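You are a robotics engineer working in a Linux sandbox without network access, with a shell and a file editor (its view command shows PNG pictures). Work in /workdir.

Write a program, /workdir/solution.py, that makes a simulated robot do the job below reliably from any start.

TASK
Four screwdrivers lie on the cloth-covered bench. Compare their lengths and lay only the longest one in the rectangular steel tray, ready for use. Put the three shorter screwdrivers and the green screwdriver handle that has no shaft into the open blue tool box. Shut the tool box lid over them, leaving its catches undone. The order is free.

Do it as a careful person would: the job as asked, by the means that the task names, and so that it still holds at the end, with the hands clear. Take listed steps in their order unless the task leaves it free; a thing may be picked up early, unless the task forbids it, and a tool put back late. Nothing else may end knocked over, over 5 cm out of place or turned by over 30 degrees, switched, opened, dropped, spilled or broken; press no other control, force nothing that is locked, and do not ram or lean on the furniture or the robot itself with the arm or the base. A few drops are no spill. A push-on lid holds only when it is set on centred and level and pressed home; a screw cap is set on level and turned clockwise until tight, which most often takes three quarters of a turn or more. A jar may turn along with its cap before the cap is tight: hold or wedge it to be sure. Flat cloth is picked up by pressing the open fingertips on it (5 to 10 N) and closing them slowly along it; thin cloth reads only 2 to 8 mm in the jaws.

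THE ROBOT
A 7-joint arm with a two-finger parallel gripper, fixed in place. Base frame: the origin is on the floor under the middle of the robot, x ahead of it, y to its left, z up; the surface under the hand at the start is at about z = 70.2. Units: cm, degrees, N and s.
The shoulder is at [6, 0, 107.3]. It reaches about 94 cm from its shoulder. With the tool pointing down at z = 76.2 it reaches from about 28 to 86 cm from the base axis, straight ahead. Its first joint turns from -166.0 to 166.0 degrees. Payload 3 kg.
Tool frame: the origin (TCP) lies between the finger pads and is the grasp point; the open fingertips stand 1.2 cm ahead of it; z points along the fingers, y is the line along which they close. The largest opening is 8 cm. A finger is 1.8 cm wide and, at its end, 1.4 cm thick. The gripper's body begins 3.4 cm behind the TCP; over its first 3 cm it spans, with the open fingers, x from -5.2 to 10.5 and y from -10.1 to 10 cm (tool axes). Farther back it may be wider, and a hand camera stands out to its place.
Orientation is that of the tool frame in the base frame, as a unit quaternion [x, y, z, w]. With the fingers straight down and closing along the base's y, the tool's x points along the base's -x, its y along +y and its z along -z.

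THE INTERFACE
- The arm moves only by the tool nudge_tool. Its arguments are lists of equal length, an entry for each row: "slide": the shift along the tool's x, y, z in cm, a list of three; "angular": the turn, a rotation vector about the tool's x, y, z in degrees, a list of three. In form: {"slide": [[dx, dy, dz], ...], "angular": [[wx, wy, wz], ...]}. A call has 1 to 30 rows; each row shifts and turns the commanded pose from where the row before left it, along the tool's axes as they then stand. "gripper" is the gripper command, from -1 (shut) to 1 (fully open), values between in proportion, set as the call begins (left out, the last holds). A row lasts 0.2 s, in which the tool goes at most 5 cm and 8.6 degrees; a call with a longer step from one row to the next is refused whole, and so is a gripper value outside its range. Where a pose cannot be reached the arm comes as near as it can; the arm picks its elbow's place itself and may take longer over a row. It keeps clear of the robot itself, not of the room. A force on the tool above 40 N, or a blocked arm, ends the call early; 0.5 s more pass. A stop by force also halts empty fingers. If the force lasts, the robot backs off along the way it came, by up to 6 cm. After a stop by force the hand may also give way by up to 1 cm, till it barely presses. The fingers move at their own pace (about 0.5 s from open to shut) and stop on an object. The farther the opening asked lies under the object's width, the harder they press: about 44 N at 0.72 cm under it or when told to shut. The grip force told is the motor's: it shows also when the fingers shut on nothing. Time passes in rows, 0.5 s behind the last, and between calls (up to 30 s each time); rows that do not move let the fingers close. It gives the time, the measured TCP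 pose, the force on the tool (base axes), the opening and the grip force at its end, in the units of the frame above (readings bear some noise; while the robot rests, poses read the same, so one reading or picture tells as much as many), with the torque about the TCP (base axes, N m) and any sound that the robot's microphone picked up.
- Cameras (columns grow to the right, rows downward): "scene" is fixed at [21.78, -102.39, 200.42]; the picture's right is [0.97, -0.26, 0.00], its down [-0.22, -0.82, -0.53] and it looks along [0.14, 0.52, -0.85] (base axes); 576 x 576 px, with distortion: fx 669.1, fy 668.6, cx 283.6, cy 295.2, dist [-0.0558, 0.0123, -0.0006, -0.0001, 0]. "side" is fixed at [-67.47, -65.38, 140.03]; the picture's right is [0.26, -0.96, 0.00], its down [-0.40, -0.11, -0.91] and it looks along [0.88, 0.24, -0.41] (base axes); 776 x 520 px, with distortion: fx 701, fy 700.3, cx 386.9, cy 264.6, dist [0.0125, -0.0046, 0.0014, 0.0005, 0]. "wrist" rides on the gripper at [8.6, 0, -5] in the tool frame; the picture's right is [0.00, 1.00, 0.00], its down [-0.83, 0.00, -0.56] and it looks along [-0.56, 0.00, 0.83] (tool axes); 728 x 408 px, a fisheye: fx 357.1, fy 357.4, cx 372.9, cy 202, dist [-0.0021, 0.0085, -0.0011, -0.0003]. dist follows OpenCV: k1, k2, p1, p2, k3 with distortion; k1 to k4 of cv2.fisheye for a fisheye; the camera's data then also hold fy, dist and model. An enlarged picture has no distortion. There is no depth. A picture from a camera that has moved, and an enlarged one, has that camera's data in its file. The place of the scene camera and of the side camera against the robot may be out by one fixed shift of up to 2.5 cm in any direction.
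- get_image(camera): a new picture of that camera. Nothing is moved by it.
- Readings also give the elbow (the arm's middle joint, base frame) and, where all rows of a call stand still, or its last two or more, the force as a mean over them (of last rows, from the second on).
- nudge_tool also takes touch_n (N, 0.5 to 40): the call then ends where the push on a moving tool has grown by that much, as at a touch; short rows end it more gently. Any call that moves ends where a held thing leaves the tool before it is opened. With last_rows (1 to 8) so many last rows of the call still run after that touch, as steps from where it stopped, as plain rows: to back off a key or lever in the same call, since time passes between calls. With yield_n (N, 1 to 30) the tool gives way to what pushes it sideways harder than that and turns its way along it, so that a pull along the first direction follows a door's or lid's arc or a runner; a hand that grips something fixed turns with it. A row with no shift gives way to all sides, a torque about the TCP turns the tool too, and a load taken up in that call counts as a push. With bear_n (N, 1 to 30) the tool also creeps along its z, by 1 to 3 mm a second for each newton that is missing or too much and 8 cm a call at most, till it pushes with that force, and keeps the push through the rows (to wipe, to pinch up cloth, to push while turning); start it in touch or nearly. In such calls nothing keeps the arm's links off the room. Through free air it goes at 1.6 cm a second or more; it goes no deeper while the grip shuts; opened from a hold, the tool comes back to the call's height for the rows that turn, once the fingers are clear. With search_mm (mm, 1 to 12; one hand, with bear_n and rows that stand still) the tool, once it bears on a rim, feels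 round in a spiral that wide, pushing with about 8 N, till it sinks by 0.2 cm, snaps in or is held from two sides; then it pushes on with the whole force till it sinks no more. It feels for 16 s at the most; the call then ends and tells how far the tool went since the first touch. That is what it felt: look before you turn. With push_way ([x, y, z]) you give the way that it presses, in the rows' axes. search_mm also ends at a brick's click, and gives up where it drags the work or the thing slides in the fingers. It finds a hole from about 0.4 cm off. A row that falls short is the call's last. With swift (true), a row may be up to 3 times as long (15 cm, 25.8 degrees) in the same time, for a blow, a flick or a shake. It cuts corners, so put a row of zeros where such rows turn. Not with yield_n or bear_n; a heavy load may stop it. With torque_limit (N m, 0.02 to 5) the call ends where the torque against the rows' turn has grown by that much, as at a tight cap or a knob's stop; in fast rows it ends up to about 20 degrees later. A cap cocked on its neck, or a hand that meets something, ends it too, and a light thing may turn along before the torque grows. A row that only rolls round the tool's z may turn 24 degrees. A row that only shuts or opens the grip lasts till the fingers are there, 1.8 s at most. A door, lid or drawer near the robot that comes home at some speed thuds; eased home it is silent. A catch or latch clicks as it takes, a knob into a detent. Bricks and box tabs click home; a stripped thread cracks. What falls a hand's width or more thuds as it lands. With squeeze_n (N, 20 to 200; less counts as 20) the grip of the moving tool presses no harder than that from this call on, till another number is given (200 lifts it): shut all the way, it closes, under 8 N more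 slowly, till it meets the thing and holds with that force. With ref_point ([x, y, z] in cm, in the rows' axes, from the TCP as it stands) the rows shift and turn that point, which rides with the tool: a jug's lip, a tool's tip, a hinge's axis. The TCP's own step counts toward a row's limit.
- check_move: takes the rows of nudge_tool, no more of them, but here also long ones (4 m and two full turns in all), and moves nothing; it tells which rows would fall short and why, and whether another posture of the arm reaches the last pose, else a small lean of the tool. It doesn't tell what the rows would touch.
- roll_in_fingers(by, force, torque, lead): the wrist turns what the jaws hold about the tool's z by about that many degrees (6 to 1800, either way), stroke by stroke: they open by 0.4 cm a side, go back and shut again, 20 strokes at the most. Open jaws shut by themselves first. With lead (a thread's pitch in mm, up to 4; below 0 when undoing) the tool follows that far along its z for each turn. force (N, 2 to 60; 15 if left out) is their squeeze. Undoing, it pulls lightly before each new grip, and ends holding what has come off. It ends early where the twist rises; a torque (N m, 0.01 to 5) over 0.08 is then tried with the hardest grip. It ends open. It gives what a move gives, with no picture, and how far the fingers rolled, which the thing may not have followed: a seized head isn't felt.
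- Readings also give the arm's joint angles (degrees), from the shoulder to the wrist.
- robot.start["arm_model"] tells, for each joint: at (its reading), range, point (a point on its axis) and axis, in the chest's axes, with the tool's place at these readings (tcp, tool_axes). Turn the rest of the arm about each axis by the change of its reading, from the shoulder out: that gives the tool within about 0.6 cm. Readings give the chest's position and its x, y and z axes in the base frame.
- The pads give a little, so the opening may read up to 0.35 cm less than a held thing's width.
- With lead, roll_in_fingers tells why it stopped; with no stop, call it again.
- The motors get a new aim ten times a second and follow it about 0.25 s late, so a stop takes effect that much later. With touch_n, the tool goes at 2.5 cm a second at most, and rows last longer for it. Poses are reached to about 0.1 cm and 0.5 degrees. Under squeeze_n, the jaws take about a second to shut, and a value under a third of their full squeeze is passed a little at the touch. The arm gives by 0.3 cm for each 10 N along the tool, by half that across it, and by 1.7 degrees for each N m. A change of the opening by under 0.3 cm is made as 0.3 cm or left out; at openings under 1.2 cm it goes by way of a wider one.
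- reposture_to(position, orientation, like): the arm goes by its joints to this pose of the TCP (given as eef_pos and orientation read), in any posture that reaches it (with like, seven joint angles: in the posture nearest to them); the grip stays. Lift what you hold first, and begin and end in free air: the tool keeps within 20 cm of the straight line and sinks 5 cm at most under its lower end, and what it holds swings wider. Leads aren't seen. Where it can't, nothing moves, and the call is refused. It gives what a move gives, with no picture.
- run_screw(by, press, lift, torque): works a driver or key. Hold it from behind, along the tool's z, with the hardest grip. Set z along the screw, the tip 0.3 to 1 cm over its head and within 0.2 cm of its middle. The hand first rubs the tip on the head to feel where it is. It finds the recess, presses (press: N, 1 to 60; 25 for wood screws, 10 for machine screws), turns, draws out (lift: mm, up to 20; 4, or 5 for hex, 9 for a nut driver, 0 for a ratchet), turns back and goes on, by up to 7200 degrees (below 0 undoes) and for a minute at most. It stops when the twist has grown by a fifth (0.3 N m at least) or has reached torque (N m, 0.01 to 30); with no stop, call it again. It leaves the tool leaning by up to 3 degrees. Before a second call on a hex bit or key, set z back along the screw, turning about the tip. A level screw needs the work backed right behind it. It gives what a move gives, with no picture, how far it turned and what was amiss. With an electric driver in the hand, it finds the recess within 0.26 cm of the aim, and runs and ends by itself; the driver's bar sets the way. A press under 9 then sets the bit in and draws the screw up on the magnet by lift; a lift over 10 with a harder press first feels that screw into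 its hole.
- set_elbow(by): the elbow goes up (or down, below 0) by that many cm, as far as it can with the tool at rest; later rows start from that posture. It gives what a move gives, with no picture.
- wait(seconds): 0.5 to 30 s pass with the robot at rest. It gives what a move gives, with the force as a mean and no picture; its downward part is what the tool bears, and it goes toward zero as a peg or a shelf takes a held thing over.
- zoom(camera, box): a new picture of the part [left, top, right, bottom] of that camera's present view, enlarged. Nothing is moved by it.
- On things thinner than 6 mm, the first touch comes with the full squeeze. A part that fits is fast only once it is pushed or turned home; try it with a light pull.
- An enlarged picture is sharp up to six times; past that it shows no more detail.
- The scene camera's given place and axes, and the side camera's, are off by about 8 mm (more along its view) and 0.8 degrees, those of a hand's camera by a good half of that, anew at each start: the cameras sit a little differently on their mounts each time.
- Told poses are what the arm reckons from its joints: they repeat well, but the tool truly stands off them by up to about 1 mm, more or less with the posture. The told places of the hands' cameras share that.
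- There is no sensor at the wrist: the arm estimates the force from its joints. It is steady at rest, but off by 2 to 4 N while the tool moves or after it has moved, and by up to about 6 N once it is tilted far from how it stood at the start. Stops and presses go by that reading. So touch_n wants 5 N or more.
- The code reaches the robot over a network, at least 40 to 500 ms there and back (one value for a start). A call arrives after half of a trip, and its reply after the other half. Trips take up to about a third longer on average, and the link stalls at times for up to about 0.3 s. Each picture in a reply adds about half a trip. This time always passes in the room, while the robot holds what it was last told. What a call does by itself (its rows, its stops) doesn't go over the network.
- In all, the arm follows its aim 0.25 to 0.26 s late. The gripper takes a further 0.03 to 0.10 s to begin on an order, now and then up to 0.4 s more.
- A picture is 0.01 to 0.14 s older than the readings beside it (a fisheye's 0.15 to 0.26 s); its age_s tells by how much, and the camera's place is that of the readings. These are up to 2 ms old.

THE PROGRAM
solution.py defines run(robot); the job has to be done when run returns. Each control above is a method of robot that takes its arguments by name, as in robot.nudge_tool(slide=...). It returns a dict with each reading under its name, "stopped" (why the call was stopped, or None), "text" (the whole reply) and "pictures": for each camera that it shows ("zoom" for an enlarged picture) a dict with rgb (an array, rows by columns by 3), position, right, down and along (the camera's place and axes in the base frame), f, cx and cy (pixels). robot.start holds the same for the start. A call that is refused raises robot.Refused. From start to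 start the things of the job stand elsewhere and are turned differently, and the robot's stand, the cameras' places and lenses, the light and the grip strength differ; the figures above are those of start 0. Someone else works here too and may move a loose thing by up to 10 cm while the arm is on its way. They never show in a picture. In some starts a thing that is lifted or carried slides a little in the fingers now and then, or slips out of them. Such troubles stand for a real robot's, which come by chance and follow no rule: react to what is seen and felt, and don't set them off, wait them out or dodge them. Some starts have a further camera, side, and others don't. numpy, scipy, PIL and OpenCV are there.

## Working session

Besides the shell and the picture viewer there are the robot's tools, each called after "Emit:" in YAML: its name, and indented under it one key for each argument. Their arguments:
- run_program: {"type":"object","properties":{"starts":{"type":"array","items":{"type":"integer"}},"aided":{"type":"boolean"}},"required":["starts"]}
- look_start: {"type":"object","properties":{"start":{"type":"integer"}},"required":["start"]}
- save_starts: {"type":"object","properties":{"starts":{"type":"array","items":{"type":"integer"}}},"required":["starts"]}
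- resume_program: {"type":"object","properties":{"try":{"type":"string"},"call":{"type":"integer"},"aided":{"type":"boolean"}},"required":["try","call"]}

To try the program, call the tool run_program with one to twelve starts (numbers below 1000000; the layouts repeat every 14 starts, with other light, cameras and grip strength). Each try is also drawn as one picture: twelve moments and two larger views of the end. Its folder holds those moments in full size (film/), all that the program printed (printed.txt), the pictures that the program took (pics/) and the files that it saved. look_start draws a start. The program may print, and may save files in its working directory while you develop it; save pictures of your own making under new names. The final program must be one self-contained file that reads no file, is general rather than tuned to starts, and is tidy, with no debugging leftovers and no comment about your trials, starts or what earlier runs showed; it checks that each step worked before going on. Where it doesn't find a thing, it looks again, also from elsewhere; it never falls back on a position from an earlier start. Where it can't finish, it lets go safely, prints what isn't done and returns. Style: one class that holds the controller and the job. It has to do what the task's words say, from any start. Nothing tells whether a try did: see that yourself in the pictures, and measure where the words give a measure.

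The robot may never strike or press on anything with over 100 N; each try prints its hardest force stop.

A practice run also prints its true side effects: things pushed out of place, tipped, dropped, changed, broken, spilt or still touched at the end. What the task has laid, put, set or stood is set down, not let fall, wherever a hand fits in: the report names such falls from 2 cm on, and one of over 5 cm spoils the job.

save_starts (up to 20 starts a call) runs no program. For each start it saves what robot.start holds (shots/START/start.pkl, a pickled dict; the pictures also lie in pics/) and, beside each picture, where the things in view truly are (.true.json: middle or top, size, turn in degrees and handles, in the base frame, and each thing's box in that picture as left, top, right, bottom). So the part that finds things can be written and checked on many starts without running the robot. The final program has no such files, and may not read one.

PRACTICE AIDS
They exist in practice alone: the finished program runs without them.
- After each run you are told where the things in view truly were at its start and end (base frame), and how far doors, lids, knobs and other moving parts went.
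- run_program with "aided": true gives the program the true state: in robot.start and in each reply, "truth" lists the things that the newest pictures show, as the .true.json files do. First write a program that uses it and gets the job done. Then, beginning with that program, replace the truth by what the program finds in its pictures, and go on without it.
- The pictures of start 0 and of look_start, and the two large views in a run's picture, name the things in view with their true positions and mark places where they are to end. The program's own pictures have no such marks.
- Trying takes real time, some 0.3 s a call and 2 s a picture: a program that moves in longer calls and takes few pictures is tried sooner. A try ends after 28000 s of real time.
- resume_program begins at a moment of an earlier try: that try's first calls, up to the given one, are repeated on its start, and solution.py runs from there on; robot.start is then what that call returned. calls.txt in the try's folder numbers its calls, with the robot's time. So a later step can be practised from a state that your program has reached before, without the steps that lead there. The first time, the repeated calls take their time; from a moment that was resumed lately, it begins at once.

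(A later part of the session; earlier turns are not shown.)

View /workdir/dev/s.png

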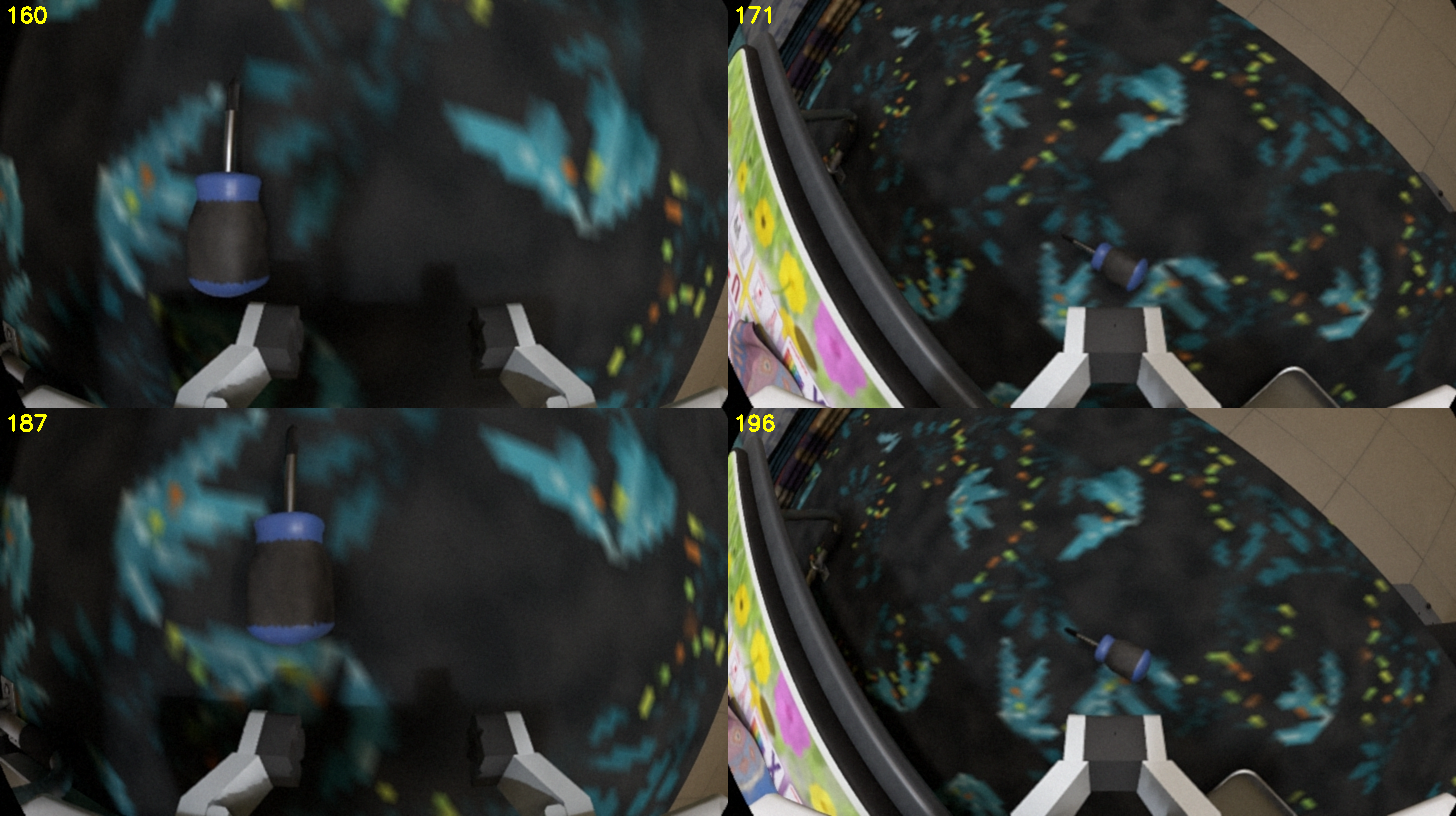

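```bash
cd /workdir && for r in 010_start56 019_start77 019_start82 019_start93 022_start70; do echo == $r; f=runs/$r/log.txt; [ -f $f ] || f=runs/$r/printed.txt; grep -B9 -A1 "slipped" $f | cut -c1-260; done; cat dev/trace.py
```

```text
== 010_start56
   STOP 142 nudge_tool stopped in row 11: the force on the tool changed by as much as was asked; the commanded pose now lies on the row's line, as far along as the tool got [84.71, -1.82, 73.12] [1.2, -0.7, 1.0] 2.09
  glide short 142 0.64 [1.2, -0.7, 1.0]
      T 143 screwdriver handle [85.6, -2.2, 71.8] -> [85.8, -1.9, 71.7] 163.0 60
  find 147 green 1 0.69 [85.42, -1.67] 162.85 ([0.4, -0.1, -0.0], 0)
  plan 147 blue [9.7, 3.4, 11.3, 1.4] pick [-0.0, -0.0, 2.0] [-69.0, 8.0, 0.0] put [79.9, -4.9, 72.8] [177.0, 8.0, 7.0] fall 0.01 gap 0.58 39
  find 156 blue 1 0.94 [40.66, -71.85] 116.0 ([0.5, -0.1, 0.1], 1)
  shut 159 3.47 31.2 [1.8, -2.1, -0.2]
      T 160 stubby screwdriver [39.9, -70.4, 71.9] -> [40.6, -71.8, 71.8] 121.0 22
   STOP 160 nudge_tool stopped in row 6: the held thing left the tool; the commanded pose is now the measured one [40.86, -72.28, 78.29] [1.9, -1.0, -0.5] 0.0
The blue tool: it slipped out of the fingers.
  find 169 blue 3 1.02 [41.78, -73.57] 123.0 ([-0.0, -0.1, 0.1], 2)
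--
  plan 169 blue [11.2, 3.3, 16.4, 1.5] pick [-0.0, -0.0, -1.0] [-57.0, 11.0, 0.0] put [79.8, -4.8, 72.8] [177.0, 11.0, 7.0] fall 0.01 gap 0.62 39
  find 174 blue 1 0.95 [41.37, -73.24] 122.0 ([0.5, 0.1, 0.1], 1)
  shut 177 3.5 31.3 [1.1, -1.7, -1.2]
      T 178 stubby screwdriver [40.6, -71.8, 71.8] -> [40.9, -72.2, 83.8] 120.0 22
      T 179 stubby screwdriver [40.9, -72.2, 83.8] -> [37.8, -65.3, 84.0] 120.0 22
      T 180 stubby screwdriver [37.8, -65.3, 84.0] -> [32.2, -54.2, 83.9] 120.0 22
      T 181 stubby screwdriver [32.2, -54.2, 83.9] -> [50.0, -43.4, 71.7] 136.0 75
   STOP 181 reposture_to the held thing left the tool; the commanded pose is now the measured one [45.25, -46.06, 86.04] [3.8, 1.5, -0.1] 0.0
   SOUND 181 heard: thud
The blue tool: it slipped out of the fingers.
  find 190 blue 3 1.05 [51.68, -44.9] 131.0 ([-0.1, -0.3, 0.3], -4)
== 019_start77
  find 147 green 1 0.81 [39.01, -57.52] -71.0 ([-0.1, -0.1, -0.0], 179)
  shut 150 2.41 22.8 [0.5, -2.0, -1.4]
  inhand  159 [0.0, -0.0, -0.1] 12 2.35
      T 161 screwdriver handle [81.7, 16.3, 71.8] -> [81.8, 16.0, 71.7] 20.0 0
  find 165 green 1 0.81 [81.81, 15.9] -158.81 ([-0.0, -0.1, -0.0], -179)
  plan 165 blue [7.1, 4.4, 9.3, 4.0] pick [-0.1, -0.1, 0.8, 0.8, 4.3] [149.0, 8.0, 0.0] 2.93 put [80.4, 10.0, 73.2] [-144.0, 16.0, 7.0] fall 0.66 gap 0.58 39
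  find 173 blue 1 0.84 [47.74, -41.44] -30.0 ([0.5, 0.1, 0.1], 0)
  shut 176 3.5 22.8 [1.4, -1.9, -1.3]
   STOP 177 nudge_tool stopped in row 4: the held thing left the tool; the commanded pose is now the measured one [46.74, -40.89, 75.21] [1.2, -1.2, -1.8] 0.0
The blue tool: it slipped out of the fingers.
  tight way 177 [19.0, 0.0] [0.0, 0.0] 10.14 0.82
== 019_start82
  plan 121 green [8.4, 7.9, 8.7, 8.8] pick [-0.6, 0.6, 0.8, 0.8, 10.6] [117.0, 24.0, 1.0] 1.66 put [84.6, -3.5, 72.3] [-19.0, 24.0, -1.0] fall 0.05 gap 1.01 32
  find 129 green 1 0.81 [45.42, -47.76] -63.0 ([0.4, 0.0, -0.0], 0)
  shut 132 2.4 36.1 [3.6, 2.3, 0.1]
  inhand  140 [-0.3, -0.1, -0.0] 6 2.38
  find 146 green 1 0.72 [84.27, -3.68] 161.68 ([0.3, 0.2, -0.0], 2)
  plan 146 blue [24.3, 10.9, 34.7, 13.7] pick [5.9, -9.5, 0.7, 0.8, 23.1] [-42.0, 29.0, -7.0] 13.59 put [85.5, -9.5, 73.1] [-32.0, 32.0, -11.0] fall 0.3 gap 0.41 45
  find 156 blue 1 0.93 [39.08, -78.42] 150.0 ([0.4, 0.1, 0.1], -1)
  shut 159 3.67 35.7 [-0.2, 1.8, -1.1]
   STOP 160 nudge_tool stopped in row 4: the held thing left the tool; the commanded pose is now the measured one [39.88, -78.5, 77.04] [0.6, 0.0, -1.5] 0.0
The blue tool: it slipped out of the fingers.
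  find 170 blue 3 1.02 [39.51, -78.5] 148.0 ([0.0, 0.2, 0.1], -1)
== 019_start93
  tight way 142 [19.0, 20.0] [0.0, 0.0] 173.16 -0.84 15.44 3.13
  inhand  150 [0.1, -0.1, -0.1] 15 2.37
      T 152 screwdriver handle [78.5, 6.8, 73.3] -> [78.6, 7.0, 71.7] 144.0 0
  find 156 green 1 0.81 [78.79, 6.94] 143.99 ([-0.2, -0.1, -0.0], 0)
  plan 156 blue [20.3, 38.4, 24.6, 18.7] pick [3.9, -0.6, 0.8, 0.8, -0.5] [65.0, -2.0, -4.0] 2.12 put [78.1, 3.5, 75.6] [149.0, 19.0, 7.0] fall 1.73 gap 0.96 32
  tight way 158 [0.0, 0.0] [13.0, 9.0] 33.88 0.69 10.15 0.72 7.57 2.36
  find 165 blue 1 0.86 [47.24, -41.76] -110.0 ([0.7, 0.1, 0.1], -1)
  shut 168 3.54 25.2 [0.2, -0.3, 1.9]
   STOP 169 nudge_tool stopped in row 6: the held thing left the tool; the commanded pose is now the measured one [46.67, -40.0, 77.94] [0.8, -1.7, -2.2] 0.0
The blue tool: it slipped out of the fingers.
  find 180 blue 3 0.96 [48.09, -39.66] -105.0 ([0.0, 0.0, 0.1], -2)
== 022_start70
  SHOVE 286 blue 0.0 [-3.88, -0.97, 0.0] [-158.0, -0.0, -0.0]
  shut 288 0.0 24.4 [1.1, -0.7, 1.3]
      T 291 stubby screwdriver [49.4, -28.7, 71.8] -> [47.4, -29.2, 72.0] 104.0 43
  find 301 blue 3 1.1 [47.95, -31.15] 100.0 ([-0.0, -0.0, -0.0], -4)
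  length blue 8.1
  plan 301 blue [6.0, 5.7, 9.9, 4.4] pick [-1.9, -0.1, 0.8, 0.6, 5.5] [-80.0, 9.0, 2.0] 0.48 put [80.1, -5.5, 73.0] [-164.0, 15.0, 4.0] fall 0.51 gap 1.27 32
  find 306 blue 1 0.88 [47.86, -30.57] 101.0 ([0.6, -0.1, -0.0], -3)
  shut 309 3.53 32.9 [2.1, -1.8, 0.4]
   STOP 310 nudge_tool stopped in row 5: the held thing left the tool; the commanded pose is now the measured one [47.78, -31.64, 77.16] [2.3, -0.4, 0.0] 0.0
The blue tool: it slipped out of the fingers.
  find 321 blue 3 1.11 [48.28, -32.62] 98.0 ([-0.1, 0.0, -0.0], -5)


import time as _time
_NAMES={'yellow':'large screwdriver','brown':'thin screwdriver','red':'short screwdriver','green':'screwdriver handle','blue':'stubby screwdriver'}
import builtins as _b
def print(*a):
    with open('log.txt','a') as f: _b.print(*a,file=f)
    if not str(a[0]).startswith((' ','cloth')): _b.print(*a)
def _r(x): return np.round(np.float64(x),2).tolist() if isinstance(x,(float,np.floating,np.ndarray)) else x
def _f(*a): print(*[_r(x) for x in a])
def _ang(R): return np.array([np.degrees(np.arctan2(R[1,0],R[0,0])),np.degrees(np.arcsin(R[2,0])),np.degrees(np.arctan2(-R[2,1],-R[2,2]))]).round()
class _Spy:
    def __init__(s,r): s._r=r; s.start=r.start; s.Refused=r.Refused; s.n=0; s.T={}; s.busy=None
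    def __getattr__(s,k):
        def g(**kw):
            s.n+=1; o=getattr(s._r,k)(**kw)
            names=[t['name'] for t in o.get('truth') or []]
            for t in o.get('truth') or []:
                if names.count(t['name'])>1 or t['name'] in ('nut','studded bracket','washer'): continue
                old=s.T.get(t['name']); s.T[t['name']]=t
                if old and 'centre' in t and t['name']!=s.busy and np.linalg.norm(np.subtract(old['centre'],t['centre']))>.25: _f('      T',s.n,t['name'],old['centre'],'->',t['centre'],t.get('yaw',t.get('now')),t.get('tilt',''))
            if o.get('stopped'): _f('   STOP',s.n,k,o['stopped'],o['eef_pos'],o['force'],o['gripper_width'])
            for line in o.get('text','').split('\n'):
                if 'sound' in line.lower() or 'heard' in line.lower(): _f('   SOUND',s.n,line)
            return o
        return g
import pickle as _pk,gzip as _gz
class _Dev(Job):
    def _save(s):
        d={k:v for k,v in s.__dict__.items() if k not in ('robot','field','dbg')}
        big={k:d.pop(k) for k in ('surface','seen_through','clutter','lens')}
        if not hasattr(s,'_big'): s._big=1; big['clutter']=big['clutter'].astype(np.float16); _pk.dump(big,_gz.open('big.pkl.gz','wb',1))
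        d.pop('_big',0); _pk.dump(d,open('state%03d.pkl'%s.robot.n,'wb'))
    def plan(s,*a): s._save(); return super().plan(*a)
    def shut_lid(s): s._save(); return super().shut_lid()
    def find_tool(s,tool,views,c,reach,**a):
        o=super().find_tool(tool,views,c,reach,**a); t=s.robot.T.get(_NAMES[tool.colour]); e=''
        if t:
            R=turn(Z,float(t['yaw'])); e=(((o-t['centre'])@R+[t['size'][0]/2-tool.handle/2,0,0]).round(1).tolist(),round((s.dbg[2]-t['yaw']+180)%360-180))
        _f('  find',s.robot.n,tool.colour,len(views),s.dbg[0],o[:2],s.dbg[2],e); return o
    def measure(s,tool,views):
        o=super().measure(tool,views); _f('  length',tool.colour,o); return o
    def find_tray(s,*a):
        o=super().find_tray(*a); _f('  tray',s.robot.n,*s.dbg); return o
    def fit_box(s,*a):
        o=super().fit_box(*a); _f('  box',s.robot.n,o,s.dbg[1] if o is not None else '',[(float(d[0]),float(d[2])) for d in s.dbg[0][:1]] if o is not None else ''); return o
    def plan_transfer(s,tool,*a):
        p=super().plan_transfer(tool,*a); gq=s.gaps(s.body(p.put.joints,s.gripping(p.put.opening,p.grip)))
        _f('  plan',s.robot.n,tool.colour,s.dbg,'pick',*((np.array(p.pick.choice).round(1),_ang(p.pick.axes),p.pick.gap) if hasattr(p,'pick') else ()),'put',p.put.tcp.round(1),_ang(p.put.axes),'fall',p.put.fall,'gap',gq.min(),int(gq.argmin())); return p
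    def plan_shove(s,t):
        p=super().plan_shove(t); _f('  SHOVE',s.robot.n,t.colour,p.cost,p.shift,_ang(p.stance.axes)); return p
    def go_over(s,*a):
        o=super().go_over(*a)
        if s.held and s.held.tool.home is s.box: s.photo()
        return o
    def plan_lid(s):
        p=super().plan_lid(); _f('  lidplan',s.robot.n,s.dbg,p.end,p.tcp[0],_ang(p.axes[0]),_ang(p.axes[-1])); return p
    def plan_way(s,g):
        o=super().plan_way(g)
        if s.dbg[-1]<1.5 or len(s.dbg)>4: _f('  tight way',s.robot.n,*s.dbg)
        return o
    def glide(s,*a):
        o=super().glide(*a)
        if o>.25: _f('  glide short',s.robot.n,o,s.state['force'])
        return o
    def command(s,c,**k):
        s.robot.busy=s.held and _NAMES[s.held.tool.colour]
        try: return super().command(c,**k)
        except s.robot.Refused as e:
            _f('REFUSED',s.robot.n,s.state['joint angles'],s.tcp,'->',np.array(k.get('like',[0.])),np.array(k.get('position',[0.])))
            raise
    def inhand(s,tag):
        t=s.held and s.robot.T.get(_NAMES[s.held.tool.colour])
        if t:
            g=s.held; A=s.axes@g.axes.T; c=(np.array(t['centre'])-(s.tcp-A@g.tcp))@A-[t['size'][0]/2,0,0]
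            if not g.tool.shaft: c[0]=(c[0]+4.6)%9.2-4.6
            _f('  inhand',tag,s.robot.n,c.round(1),t.get('tilt'),s.state['gripper_width'])
    def photo(s):
        o=super().photo(); s.inhand(''); return o
    def set_fingers(s,w,*a):
        o=super().set_fingers(w,*a)
        if w==0: _f('  shut',s.robot.n,o,s.state['grip_force'],s.state['force'])
        return o
def run(robot):
    t=_time.time(); j=_Dev(_Spy(robot)); j.run(); _f('cloth',j.cloth); _f('end',j.robot.n,j.state['t'],_time.time()-t,j.mount,j.bench)
```

Emit:
run_program:
  starts: [314,329,344,359,374,389,404,419,434,449]
  aided: false

```text
start 314: the program ran to its end; ended at 578 s after 231 calls; force stops 0; side effects: none; picture: runs/037_start314/film.png
truly, at the start (base frame, cm): large screwdriver middle [28.8, -21.7, 71.5], turned -110.0 degrees; tool tray top [62.8, -28.9, 70.6], turned 179.0 degrees; thin screwdriver middle [37.2, -34.4, 70.9], turned 91.0 degrees; toolbox top [84.0, 5.3, 70.6], turned -90.0 degrees; short screwdriver middle [45.5, -11.3, 71.1], turned -165.0 degrees; stubby screwdriver middle [59.5, -52.3, 71.8], turned -68.0 degrees; screwdriver handle middle [45.2, -64.4, 71.3], turned 81.0 degrees; tool box lid middle [97.7, 5.3, 88.8], turned to 92.6 degrees (shut 0.0, open 105.0); spanner middle [34.0, -3.7, 70.6], turned -10.0 degrees; spray bottle trigger middle [56.8, 20.1, 92.7], turned to -0.0 degrees (shut 0.0, open 20.0)
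truly, at the end (base frame, cm): large screwdriver middle [62.4, -29.3, 71.9], turned -156.0 degrees; tool tray top [62.8, -28.9, 70.6], turned 179.0 degrees; thin screwdriver middle [83.5, 10.5, 71.3], turned 7.0 degrees; short screwdriver middle [82.5, 5.7, 71.5], turned 2.0 degrees; stubby screwdriver middle [84.6, -5.3, 72.2], turned -48.0 degrees; screwdriver handle middle [84.8, 0.7, 71.7], turned 161.0 degrees; tool box lid middle [83.6, 4.9, 83.8], turned to -0.0 degrees (shut 0.0, open 105.0); spray bottle trigger middle [56.8, 20.1, 92.7], turned to -0.0 degrees (shut 0.0, open 20.0); spray bottle middle [60.0, 18.2, 83.7], turned -30.0 degrees; kitchen scale tare button middle [65.1, 45.0, 89.9], slid to -0.0 (shut 0.0, open 0.2); tool box left catch middle [72.4, 14.9, 76.7], turned to 80.0 degrees (shut 0.0, open 80.0); kitchen scale middle [73.7, 50.5, 88.9], turned -90.0 degrees
truly, parts that move: tool box lid turns from 0 (shut) to 105 (open) degrees: 92.6 at the start, -0 to 92.8 on the way, -0 at the end; spray bottle trigger turns from 0 (shut) to 20 (open) degrees: -0 at the start, -0 to -0 on the way, -0 at the end; tool box right catch turns from 0 (shut) to 80 (open) degrees: 80 at the start, 80 to 80 on the way, 80 at the end; tool box left catch turns from 0 (shut) to 80 (open) degrees: 80 at the start, 80 to 80 on the way, 80 at the end; kitchen scale tare button slides from 0 (shut) to 2 (open) mm: -0 at the start, -0 to -0 on the way, -0 at the end

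start 329: the program ran to its end; ended at 545 s after 237 calls; force stops 0; side effects: none; picture: runs/037_start329/film.png
truly, at the start (base frame, cm): large screwdriver middle [30.7, -10.9, 71.5], turned -122.0 degrees; tool tray top [57.2, -16.9, 70.6], turned -92.0 degrees; thin screwdriver middle [45.5, -13.3, 70.9], turned 82.0 degrees; toolbox top [81.1, 19.0, 70.6], turned -90.0 degrees; short screwdriver middle [50.2, 5.4, 71.1], turned -180.0 degrees; stubby screwdriver middle [49.1, -42.3, 71.8], turned -30.0 degrees; screwdriver handle middle [38.9, -57.5, 71.3], turned 110.0 degrees; tool box lid middle [96.6, 19.0, 87.6], turned to 105.0 degrees (shut 0.0, open 105.0); spray bottle trigger middle [53.9, 33.8, 92.7], turned to -0.0 degrees (shut 0.0, open 20.0); spray bottle middle [57.1, 32.0, 83.7], turned -30.0 degrees; steel tumbler middle [61.1, 8.0, 75.2], turned -90.0 degrees; grease tin middle [55.1, 18.0, 71.6], turned -80.0 degrees; tool box right catch middle [69.6, 9.0, 76.7], turned to 80.0 degrees (shut 0.0, open 80.0)
truly, at the end (base frame, cm): large screwdriver middle [57.0, -17.2, 71.9], turned -116.0 degrees; tool tray top [57.2, -16.9, 70.6], turned -92.0 degrees; thin screwdriver middle [80.5, 24.3, 71.3], turned -10.0 degrees; short screwdriver middle [79.1, 19.3, 71.5], turned -22.0 degrees; stubby screwdriver middle [78.5, 10.0, 72.2], turned -8.0 degrees; screwdriver handle middle [81.2, 14.3, 71.7], turned -17.0 degrees; tool box lid middle [80.9, 18.6, 83.8], turned to -0.0 degrees (shut 0.0, open 105.0); spray bottle trigger middle [53.9, 33.8, 92.7], turned to -0.0 degrees (shut 0.0, open 20.0); spray bottle middle [57.1, 32.0, 83.7], turned -30.0 degrees; kitchen scale tare button middle [65.1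, 55.0, 89.9], slid to -0.0 (shut 0.0, open 0.2); tool box left catch middle [69.4, 28.3, 76.7], turned to 80.0 degrees (shut 0.0, open 80.0); grease tin middle [55.1, 18.0, 71.6], turned -80.0 degrees
truly, parts that move: tool box lid turns from 0 (shut) to 105 (open) degrees: 105 at the start, -0 to 105 on the way, -0 at the end; spray bottle trigger turns from 0 (shut) to 20 (open) degrees: -0 at the start, -0 to -0 on the way, -0 at the end; tool box right catch turns from 0 (shut) to 80 (open) degrees: 80 at the start, 80 to 80 on the way, 80 at the end; tool box left catch turns from 0 (shut) to 80 (open) degrees: 80 at the start, 80 to 80 on the way, 80 at the end; kitchen scale tare button slides from 0 (shut) to 2 (open) mm: -0 at the start, -0 to -0 on the way, -0 at the end

start 344: the program ran to its end; ended at 568 s after 240 calls; force stops 0; side effects: none; picture: runs/037_start344/film.png
truly, at the start (base frame, cm): large screwdriver middle [31.9, -35.9, 71.5], turned -109.0 degrees; tool tray top [50.6, -34.1, 70.6], turned -106.0 degrees; thin screwdriver middle [32.4, -15.6, 70.9], turned 56.0 degrees; toolbox top [75.7, 4.0, 70.6], turned -90.0 degrees; short screwdriver middle [44.9, -8.9, 71.1], turned 150.0 degrees; stubby screwdriver middle [23.4, -56.1, 71.8], turned -102.0 degrees; screwdriver handle middle [44.5, -56.2, 71.3], turned -14.0 degrees; tool box lid middle [91.2, 4.0, 87.6], turned to 105.0 degrees (shut 0.0, open 105.0)
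truly, at the end (base frame, cm): large screwdriver middle [49.8, -34.9, 71.9], turned 49.0 degrees; tool tray top [50.6, -34.1, 70.6], turned -106.0 degrees; thin screwdriver middle [75.1, 9.8, 71.3], turned 12.0 degrees; short screwdriver middle [76.4, 5.2, 71.5], turned 30.0 degrees; stubby screwdriver middle [76.6, -4.4, 72.2], turned 34.0 degrees; screwdriver handle middle [76.1, -0.2, 71.7], turned 24.0 degrees; tool box lid middle [75.5, 3.9, 83.8], turned to -0.0 degrees (shut 0.0, open 105.0); spray bottle trigger middle [48.6, 18.9, 92.7], turned to -0.0 degrees (shut 0.0, open 20.0); kitchen scale tare button middle [60.1, 40.0, 89.9], slid to -0.0 (shut 0.0, open 0.2); spray bottle middle [51.8, 17.0, 83.7], turned -30.0 degrees; bulb switch rocker middle [86.8, 0.0, 134.3], turned to 7.0 degrees (shut -7.0, open 7.0); kitchen scale middle [68.7, 45.5, 88.9], turned -90.0 degrees; tool box left catch middle [64.2, 13.9, 76.7], turned to 80.0 degrees (shut 0.0, open 80.0)
truly, parts that move: tool box lid turns from 0 (shut) to 105 (open) degrees: 105 at the start, -0 to 105 on the way, -0 at the end; tool box right catch turns from 0 (shut) to 80 (open) degrees: 80 at the start, 80 to 80 on the way, 80 at the end; spray bottle trigger turns from 0 (shut) to 20 (open) degrees: -0 at the start, -0 to -0 on the way, -0 at the end; tool box left catch turns from 0 (shut) to 80 (open) degrees: 80 at the start, 80 to 80 on the way, 80 at the end; bulb switch rocker turns from -7 (shut) to 7 (open) degrees: 7 at the start, 7 to 7 on the way, 7 at the end; kitchen scale tare button slides from 0 (shut) to 2 (open) mm: -0 at the start, -0 to -0 on the way, -0 at the end
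The blue tool: it slipped out of the fingers.

start 359: the program ran to its end; ended at 517 s after 229 calls; force stops 0; side effects: stubby screwdriver was let fall 2 cm into its place; picture: runs/037_start359/film.png
truly, at the start (base frame, cm): large screwdriver middle [21.8, -28.2, 71.5], turned -95.0 degrees; tool tray top [54.0, -27.2, 70.6], turned 0.0 degrees; thin screwdriver middle [31.6, -33.4, 70.9], turned 80.0 degrees; short screwdriver middle [39.6, -11.7, 71.1], turned 161.0 degrees; stubby screwdriver middle [46.7, -43.1, 71.8], turned -109.0 degrees; screwdriver handle middle [30.7, -58.4, 71.3], turned -13.0 degrees; tool box lid middle [64.6, 8.3, 87.6], turned to 105.0 degrees (shut 0.0, open 105.0); spray bottle trigger middle [51.8, 21.8, 92.7], turned to -0.0 degrees (shut 0.0, open 20.0); spray bottle middle [55.0, 20.0, 83.7], turned -30.0 degrees; kitchen scale tare button middle [60.1, 40.0, 89.9], slid to -0.0 (shut 0.0, open 0.2); grease brush middle [40.0, 8.0, 70.8], turned -78.0 degrees; grease tin middle [53.0, 6.0, 71.6], turned -80.0 degrees
truly, at the end (base frame, cm): large screwdriver middle [54.4, -27.4, 71.9], turned 156.0 degrees; tool tray top [54.0, -27.2, 70.6], turned 0.0 degrees; thin screwdriver middle [77.0, 18.4, 71.3], turned 39.0 degrees; short screwdriver middle [78.8, 5.3, 71.5], turned -16.0 degrees; stubby screwdriver middle [79.6, -0.2, 72.0], turned -24.0 degrees; screwdriver handle middle [78.4, 8.2, 71.7], turned -24.0 degrees; tool box lid middle [80.3, 9.5, 83.8], turned to -0.0 degrees (shut 0.0, open 105.0); spray bottle trigger middle [51.8, 21.8, 92.7], turned to -0.0 degrees (shut 0.0, open 20.0); kitchen scale tare button middle [60.1, 40.0, 89.9], slid to -0.0 (shut 0.0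, open 0.2); spray bottle middle [55.0, 20.0, 83.7], turned -30.0 degrees; kitchen scale middle [68.7, 45.5, 88.9], turned -90.0 degrees; bulb switch rocker middle [86.8, 0.0, 134.3], turned to 7.0 degrees (shut -7.0, open 7.0)
truly, parts that move: tool box lid turns from 0 (shut) to 105 (open) degrees: 105 at the start, -0 to 105 on the way, -0 at the end; spray bottle trigger turns from 0 (shut) to 20 (open) degrees: -0 at the start, -0 to -0 on the way, -0 at the end; kitchen scale tare button slides from 0 (shut) to 2 (open) mm: -0 at the start, -0 to -0 on the way, -0 at the end; bulb switch rocker turns from -7 (shut) to 7 (open) degrees: 7 at the start, 7 to 7 on the way, 7 at the end; tool box left catch turns from 0 (shut) to 80 (open) degrees: 80 at the start, 80 to 80 on the way, 80 at the end; top right chest drawer slides from 0 (shut) to 343 (open) mm: 0 at the start, 0 to 0 on the way, 0 at the end; tool box right catch turns from 0 (shut) to 80 (open) degrees: 80 at the start, 80 to 80 on the way, 80 at the end

start 374: the program ran to its end; ended at 485 s after 216 calls; force stops 0; side effects: none; picture: runs/037_start374/film.png
truly, at the start (base frame, cm): large screwdriver middle [32.7, -34.3, 71.5], turned -90.0 degrees; tool tray top [62.9, -46.0, 70.6], turned -133.0 degrees; thin screwdriver middle [42.5, -46.3, 70.9], turned -61.0 degrees; short screwdriver middle [50.6, -26.4, 71.1], turned 5.0 degrees; stubby screwdriver middle [31.5, -77.2, 71.8], turned -20.0 degrees; screwdriver handle middle [45.9, -72.0, 71.3], turned -162.0 degrees; tool box lid middle [97.7, -7.8, 88.8], turned to 92.6 degrees (shut 0.0, open 105.0); spray bottle trigger middle [56.8, 7.0, 92.7], turned to -0.0 degrees (shut 0.0, open 20.0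); kitchen scale tare button middle [65.1, 25.0, 89.9], slid to -0.0 (shut 0.0, open 0.2); spray bottle middle [60.0, 5.2, 83.7], turned -30.0 degrees; steel parts dish middle [33.5, 0.2, 72.3], turned -90.0 degrees; grease brush middle [45.0, -6.8, 70.8], turned -78.0 degrees; kitchen scale middle [73.7, 30.5, 88.9], turned -90.0 degrees
truly, at the end (base frame, cm): large screwdriver middle [62.3, -46.4, 71.9], turned 23.0 degrees; tool tray top [62.9, -46.0, 70.6], turned -133.0 degrees; thin screwdriver middle [83.6, -2.0, 71.3], turned -14.0 degrees; short screwdriver middle [84.1, -5.5, 71.5], turned -15.0 degrees; stubby screwdriver middle [82.0, -15.6, 72.2], turned -10.0 degrees; screwdriver handle middle [85.5, -11.7, 71.7], turned 164.0 degrees; tool box lid middle [83.9, -8.1, 83.8], turned to -0.0 degrees (shut 0.0, open 105.0); spray bottle trigger middle [56.8, 7.0, 92.7], turned to -0.0 degrees (shut 0.0, open 20.0); kitchen scale tare button middle [65.1, 25.0, 89.9], slid to -0.0 (shut 0.0, open 0.2); kitchen scale middle [73.7, 30.5, 88.9], turned -90.0 degrees; spray bottle middle [60.0, 5.2, 83.7], turned -30.0 degrees; tool box left catch middle [72.5, 1.7, 76.7], turned to 80.0 degrees (shut 0.0, open 80.0)
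truly, parts that move: tool box lid turns from 0 (shut) to 105 (open) degrees: 92.6 at the start, -0 to 92.7 on the way, -0 at the end; spray bottle trigger turns from 0 (shut) to 20 (open) degrees: -0 at the start, -0 to -0 on the way, -0 at the end; kitchen scale tare button slides from 0 (shut) to 2 (open) mm: -0 at the start, -0 to -0 on the way, -0 at the end; tool box right catch turns from 0 (shut) to 80 (open) degrees: 80 at the start, 80 to 80 on the way, 80 at the end; tool box left catch turns from 0 (shut) to 80 (open) degrees: 80 at the start, 80 to 80 on the way, 80 at the end; top right chest drawer slides from 0 (shut) to 343 (open) mm: 0 at the start, 0 to 0 on the way, 0 at the end

start 389: the program ran to its end; ended at 483 s after 230 calls; force stops 0; side effects: none; picture: runs/037_start389/film.png
truly, at the start (base frame, cm): large screwdriver middle [27.4, -41.9, 71.5], turned 102.0 degrees; tool tray top [60.1, -29.5, 70.6], turned -102.0 degrees; thin screwdriver middle [25.8, -24.9, 70.9], turned -168.0 degrees; short screwdriver middle [32.1, -13.9, 71.1], turned -138.0 degrees; stubby screwdriver middle [48.2, -62.2, 71.8], turned -130.0 degrees; screwdriver handle middle [26.6, -68.7, 71.3], turned 170.0 degrees; tool box lid middle [92.7, 6.0, 88.8], turned to 92.6 degrees (shut 0.0, open 105.0)
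truly, at the end (base frame, cm): large screwdriver middle [60.7, -28.9, 71.9], turned -126.0 degrees; tool tray top [60.1, -29.5, 70.6], turned -102.0 degrees; thin screwdriver middle [78.8, 12.0, 71.3], turned 15.0 degrees; short screwdriver middle [78.2, 7.1, 71.5], turned 14.0 degrees; stubby screwdriver middle [81.8, -1.5, 72.2], turned -153.0 degrees; screwdriver handle middle [78.4, 2.1, 71.7], turned 40.0 degrees; tool box lid middle [79.1, 6.0, 83.8], turned to -0.0 degrees (shut 0.0, open 105.0); spray bottle trigger middle [51.8, 20.9, 92.7], turned to -0.0 degrees (shut 0.0, open 20.0); kitchen scale tare button middle [60.1, 40.0, 89.9], slid to -0.0 (shut 0.0, open 0.2); spray bottle middle [55.0, 19.0, 83.7], turned -30.0 degrees; kitchen scale middle [68.7, 45.5, 88.9], turned -90.0 degrees; tool box left catch middle [67.6, 15.7, 76.7], turned to 80.0 degrees (shut 0.0, open 80.0)
truly, parts that move: tool box lid turns from 0 (shut) to 105 (open) degrees: 92.6 at the start, -0 to 92.9 on the way, -0 at the end; tool box right catch turns from 0 (shut) to 80 (open) degrees: 80 at the start, 80 to 80 on the way, 80 at the end; spray bottle trigger turns from 0 (shut) to 20 (open) degrees: -0 at the start, -0 to -0 on the way, -0 at the end; tool box left catch turns from 0 (shut) to 80 (open) degrees: 80 at the start, 80 to 80 on the way, 80 at the end; kitchen scale tare button slides from 0 (shut) to 2 (open) mm: -0 at the start, -0 to -0 on the way, -0 at the end

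start 404: the program ran to its end; ended at 514 s after 220 calls; force stops 0; side effects: none; picture: runs/037_start404/film.png
truly, at the start (base frame, cm): large screwdriver middle [37.2, -30.5, 71.5], turned 84.0 degrees; tool tray top [59.4, -30.0, 70.6], turned -89.0 degrees; thin screwdriver middle [31.0, -49.3, 70.9], turned 140.0 degrees; toolbox top [84.0, -0.1, 70.6], turned -90.0 degrees; short screwdriver middle [43.3, -22.0, 71.1], turned 87.0 degrees; stubby screwdriver middle [37.6, -77.5, 71.8], turned 150.0 degrees; screwdriver handle middle [45.2, -47.4, 71.3], turned -63.0 degrees; tool box lid middle [97.7, -0.1, 88.8], turned to 92.6 degrees (shut 0.0, open 105.0); spray bottle trigger middle [56.8, 14.7, 92.7], turned to -0.0 degrees (shut 0.0, open 20.0); spray bottle middle [60.0, 12.9, 83.7], turned -30.0 degrees
truly, at the end (base frame, cm): large screwdriver middle [59.3, -29.9, 71.9], turned 115.0 degrees; tool tray top [59.4, -30.0, 70.6], turned -89.0 degrees; thin screwdriver middle [83.2, 6.3, 71.3], turned -15.0 degrees; short screwdriver middle [82.9, 2.2, 71.5], turned -7.0 degrees; stubby screwdriver middle [82.8, -7.8, 72.2], turned 160.0 degrees; screwdriver handle middle [85.7, -3.0, 71.7], turned 163.0 degrees; tool box lid middle [83.8, -0.1, 83.8], turned to -0.0 degrees (shut 0.0, open 105.0); spray bottle trigger middle [56.8, 14.7, 92.7], turned to -0.0 degrees (shut 0.0, open 20.0); spray bottle middle [60.0, 12.9, 83.7], turned -30.0 degrees; kitchen scale tare button middle [65.1, 40.0, 89.9], slid to -0.0 (shut 0.0, open 0.2); bulb switch rocker middle [91.8, 0.0, 134.3], turned to 7.0 degrees (shut -7.0, open 7.0); tool box left catch middle [72.5, 9.8, 76.7], turned to 80.0 degrees (shut 0.0,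 open 80.0); kitchen scale middle [73.7, 45.5, 88.9], turned -90.0 degrees
truly, parts that move: tool box lid turns from 0 (shut) to 105 (open) degrees: 92.6 at the start, -0 to 92.7 on the way, -0 at the end; spray bottle trigger turns from 0 (shut) to 20 (open) degrees: -0 at the start, -0 to -0 on the way, -0 at the end; tool box right catch turns from 0 (shut) to 80 (open) degrees: 80 at the start, 80 to 80 on the way, 80 at the end; tool box left catch turns from 0 (shut) to 80 (open) degrees: 80 at the start, 80 to 80 on the way, 80 at the end; kitchen scale tare button slides from 0 (shut) to 2 (open) mm: -0 at the start, -0 to -0 on the way, -0 at the end; bulb switch rocker turns from -7 (shut) to 7 (open) degrees: 7 at the start, 7 to 7 on the way, 7 at the end

start 419: the program ran to its end; ended at 629 s after 255 calls; force stops 0; side effects: none; picture: runs/037_start419/film.png
truly, at the start (base frame, cm): large screwdriver middle [26.7, -26.2, 71.5], turned -93.0 degrees; tool tray top [57.2, -25.3, 70.6], turned 84.0 degrees; thin screwdriver middle [37.7, -29.4, 70.9], turned -72.0 degrees; toolbox top [75.7, 9.0, 70.6], turned -90.0 degrees; short screwdriver middle [44.8, -3.1, 71.1], turned 155.0 degrees; stubby screwdriver middle [37.5, -64.3, 71.8], turned -68.0 degrees; screwdriver handle middle [28.2, -50.5, 71.3], turned -129.0 degrees; tool box lid middle [91.2, 9.0, 87.6], turned to 105.0 degrees (shut 0.0, open 105.0); spray bottle trigger middle [48.5, 23.9, 92.7], turned to -0.0 degrees (shut 0.0, open 20.0); spray bottle middle [51.7, 22.0, 83.7], turned -30.0 degrees; steel tumbler middle [55.7, -2.0, 75.2], turned -90.0 degrees; grease tin middle [49.7, 8.0, 71.6], turned -80.0 degrees; tool box right catch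 middle [64.2, -1.0, 76.7], turned to 80.0 degrees (shut 0.0, open 80.0); grease brush middle [36.7, 10.0, 70.8], turned -78.0 degrees
truly, at the end (base frame, cm): large screwdriver middle [57.7, -24.6, 71.9], turned -121.0 degrees; tool tray top [57.2, -25.3, 70.6], turned 84.0 degrees; thin screwdriver middle [75.6, 15.0, 71.3], turned 12.0 degrees; short screwdriver middle [74.8, 10.6, 71.5], turned 32.0 degrees; stubby screwdriver middle [76.4, 1.4, 72.2], turned 36.0 degrees; screwdriver handle middle [76.0, 5.8, 71.7], turned 22.0 degrees; tool box lid middle [75.6, 8.8, 83.8], turned to -0.0 degrees (shut 0.0, open 105.0); spray bottle trigger middle [48.5, 23.9, 92.7], turned to -0.0 degrees (shut 0.0, open 20.0); kitchen scale tare button middle [60.1, 45.0, 89.9], slid to -0.0 (shut 0.0, open 0.2); spray bottle middle [51.7, 22.0, 83.7], turned -30.0 degrees; tool box left catch middle [64.3, 18.8, 76.7], turned to 80.0 degrees (shut 0.0, open 80.0); kitchen scale middle [68.7, 50.5, 88.9], turned -90.0 degrees
truly, parts that move: tool box lid turns from 0 (shut) to 105 (open) degrees: 105 at the start, -0 to 105 on the way, -0 at the end; spray bottle trigger turns from 0 (shut) to 20 (open) degrees: -0 at the start, -0 to -0 on the way, -0 at the end; tool box right catch turns from 0 (shut) to 80 (open) degrees: 80 at the start, 80 to 80 on the way, 80 at the end; tool box left catch turns from 0 (shut) to 80 (open) degrees: 80 at the start, 80 to 80 on the way, 80 at the end; kitchen scale tare button slides from 0 (shut) to 2 (open) mm: -0 at the start, -0 to -0 on the way, -0 at the end
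The blue tool: it slipped out of the fingers.

start 434: the program ran to its end; ended at 538 s after 234 calls; force stops 0; side effects: none; picture: runs/037_start434/film.png
truly, at the start (base frame, cm): large screwdriver middle [29.1, -29.8, 71.5], turned -89.0 degrees; tool tray top [61.0, -30.1, 70.6], turned -88.0 degrees; thin screwdriver middle [43.9, -55.8, 70.9], turned 155.0 degrees; toolbox top [84.0, 1.4, 70.6], turned -90.0 degrees; short screwdriver middle [39.6, -18.2, 71.1], turned 43.0 degrees; stubby screwdriver middle [39.9, -70.4, 71.8], turned 115.0 degrees; screwdriver handle middle [29.9, -61.0, 71.3], turned -30.0 degrees; tool box lid middle [97.7, 1.4, 88.8], turned to 92.6 degrees (shut 0.0, open 105.0); spray bottle trigger middle [56.8, 16.3, 92.7], turned to -0.0 degrees (shut 0.0, open 20.0); kitchen scale tare button middle [65.1, 35.0, 89.9], slid to -0.0 (shut 0.0, open 0.2); spray bottle middle [60.0, 14.4, 83.7], turned -30.0 degrees; kitchen scale middle [73.7, 40.5, 88.9], turned -90.0 degrees
truly, at the end (base frame, cm): large screwdriver middle [61.4, -31.0, 71.9], turned 117.0 degrees; tool tray top [61.0, -30.1, 70.6], turned -88.0 degrees; thin screwdriver middle [84.2, 7.5, 71.3], turned -2.0 degrees; short screwdriver middle [83.4, 3.0, 71.5], turned -4.0 degrees; stubby screwdriver middle [82.8, -6.6, 72.2], turned 153.0 degrees; screwdriver handle middle [81.9, -1.9, 71.7], turned 3.0 degrees; tool box lid middle [84.1, 1.2, 83.8], turned to -0.0 degrees (shut 0.0, open 105.0); spray bottle trigger middle [56.8, 16.3, 92.7], turned to -0.0 degrees (shut 0.0, open 20.0); kitchen scale tare button middle [65.1, 35.0, 89.9], slid to -0.0 (shut 0.0, open 0.2); spray bottle middle [60.0, 14.4, 83.7],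 turned -30.0 degrees; kitchen scale middle [73.7, 40.5, 88.9], turned -90.0 degrees; tool box left catch middle [72.6, 11.0, 76.7], turned to 80.0 degrees (shut 0.0, open 80.0); bulb switch rocker middle [91.8, -5.0, 134.3], turned to 7.0 degrees (shut -7.0, open 7.0)
truly, parts that move: tool box lid turns from 0 (shut) to 105 (open) degrees: 92.6 at the start, -0 to 92.8 on the way, -0 at the end; spray bottle trigger turns from 0 (shut) to 20 (open) degrees: -0 at the start, -0 to -0 on the way, -0 at the end; kitchen scale tare button slides from 0 (shut) to 2 (open) mm: -0 at the start, -0 to -0 on the way, -0 at the end; tool box right catch turns from 0 (shut) to 80 (open) degrees: 80 at the start, 80 to 80 on the way, 80 at the end; tool box left catch turns from 0 (shut) to 80 (open) degrees: 80 at the start, 80 to 80 on the way, 80 at the end; bulb switch rocker turns from -7 (shut) to 7 (open) degrees: 7 at the start, 7 to 7 on the way, 7 at the end

start 449: the program ran to its end; ended at 495 s after 222 calls; force stops 0; side effects: none; picture: runs/037_start449/film.png
truly, at the start (base frame, cm): large screwdriver middle [30.2, -40.2, 71.5], turned -129.0 degrees; tool tray top [62.2, -39.6, 70.6], turned 167.0 degrees; thin screwdriver middle [43.9, -42.2, 70.9], turned -81.0 degrees; toolbox top [84.0, -4.0, 70.6], turned -90.0 degrees; short screwdriver middle [51.9, -20.3, 71.1], turned -42.0 degrees; stubby screwdriver middle [35.8, -72.5, 71.8], turned -87.0 degrees; screwdriver handle middle [29.0, -58.7, 71.3], turned 1.0 degrees; tool box lid middle [97.7, -4.0, 88.8], turned to 92.6 degrees (shut 0.0, open 105.0); spray bottle trigger middle [56.8, 10.9, 92.7], turned to -0.0 degrees (shut 0.0, open 20.0); bulb switch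 rocker middle [91.8, -5.0, 134.3], turned to 7.0 degrees (shut -7.0, open 7.0); spray bottle middle [60.0, 9.0, 83.7], turned -30.0 degrees
truly, at the end (base frame, cm): large screwdriver middle [61.7, -39.3, 71.9], turned -37.0 degrees; tool tray top [62.2, -39.6, 70.6], turned 167.0 degrees; thin screwdriver middle [83.3, 2.4, 71.3], turned 15.0 degrees; short screwdriver middle [83.2, -2.7, 71.5], turned 6.0 degrees; stubby screwdriver middle [81.5, -11.1, 72.2], turned -4.0 degrees; screwdriver handle middle [84.6, -7.7, 71.7], turned 162.0 degrees; tool box lid middle [83.8, -4.1, 83.8], turned to -0.0 degrees (shut 0.0, open 105.0); spray bottle trigger middle [56.8, 10.9, 92.7], turned to -0.0 degrees (shut 0.0, open 20.0); kitchen scale tare button middle [65.1, 35.0, 89.9], slid to -0.0 (shut 0.0, open 0.2); spray bottle middle [60.0, 9.0, 83.7], turned -30.0 degrees; bulb switch rocker middle [91.8, -5.0, 134.3], turned to 7.0 degrees (shut -7.0, open 7.0); kitchen scale middle [73.7, 40.5, 88.9], turned -90.0 degrees; tool box left catch middle [72.5, 5.9, 76.7], turned to 80.0 degrees (shut 0.0, open 80.0)
truly, parts that move: tool box lid turns from 0 (shut) to 105 (open) degrees: 92.6 at the start, -0 to 92.8 on the way, -0 at the end; spray bottle trigger turns from 0 (shut) to 20 (open) degrees: -0 at the start, -0 to -0 on the way, -0 at the end; bulb switch rocker turns from -7 (shut) to 7 (open) degrees: 7 at the start, 7 to 7 on the way, 7 at the end; tool box right catch turns from 0 (shut) to 80 (open) degrees: 80 at the start, 80 to 80 on the way, 80 at the end; tool box left catch turns from 0 (shut) to 80 (open) degrees: 80 at the start, 80 to 80 on the way, 80 at the end; kitchen scale tare button slides from 0 (shut) to 2 (open) mm: -0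 at the start, -0 to -0 on the way, -0 at the end
```

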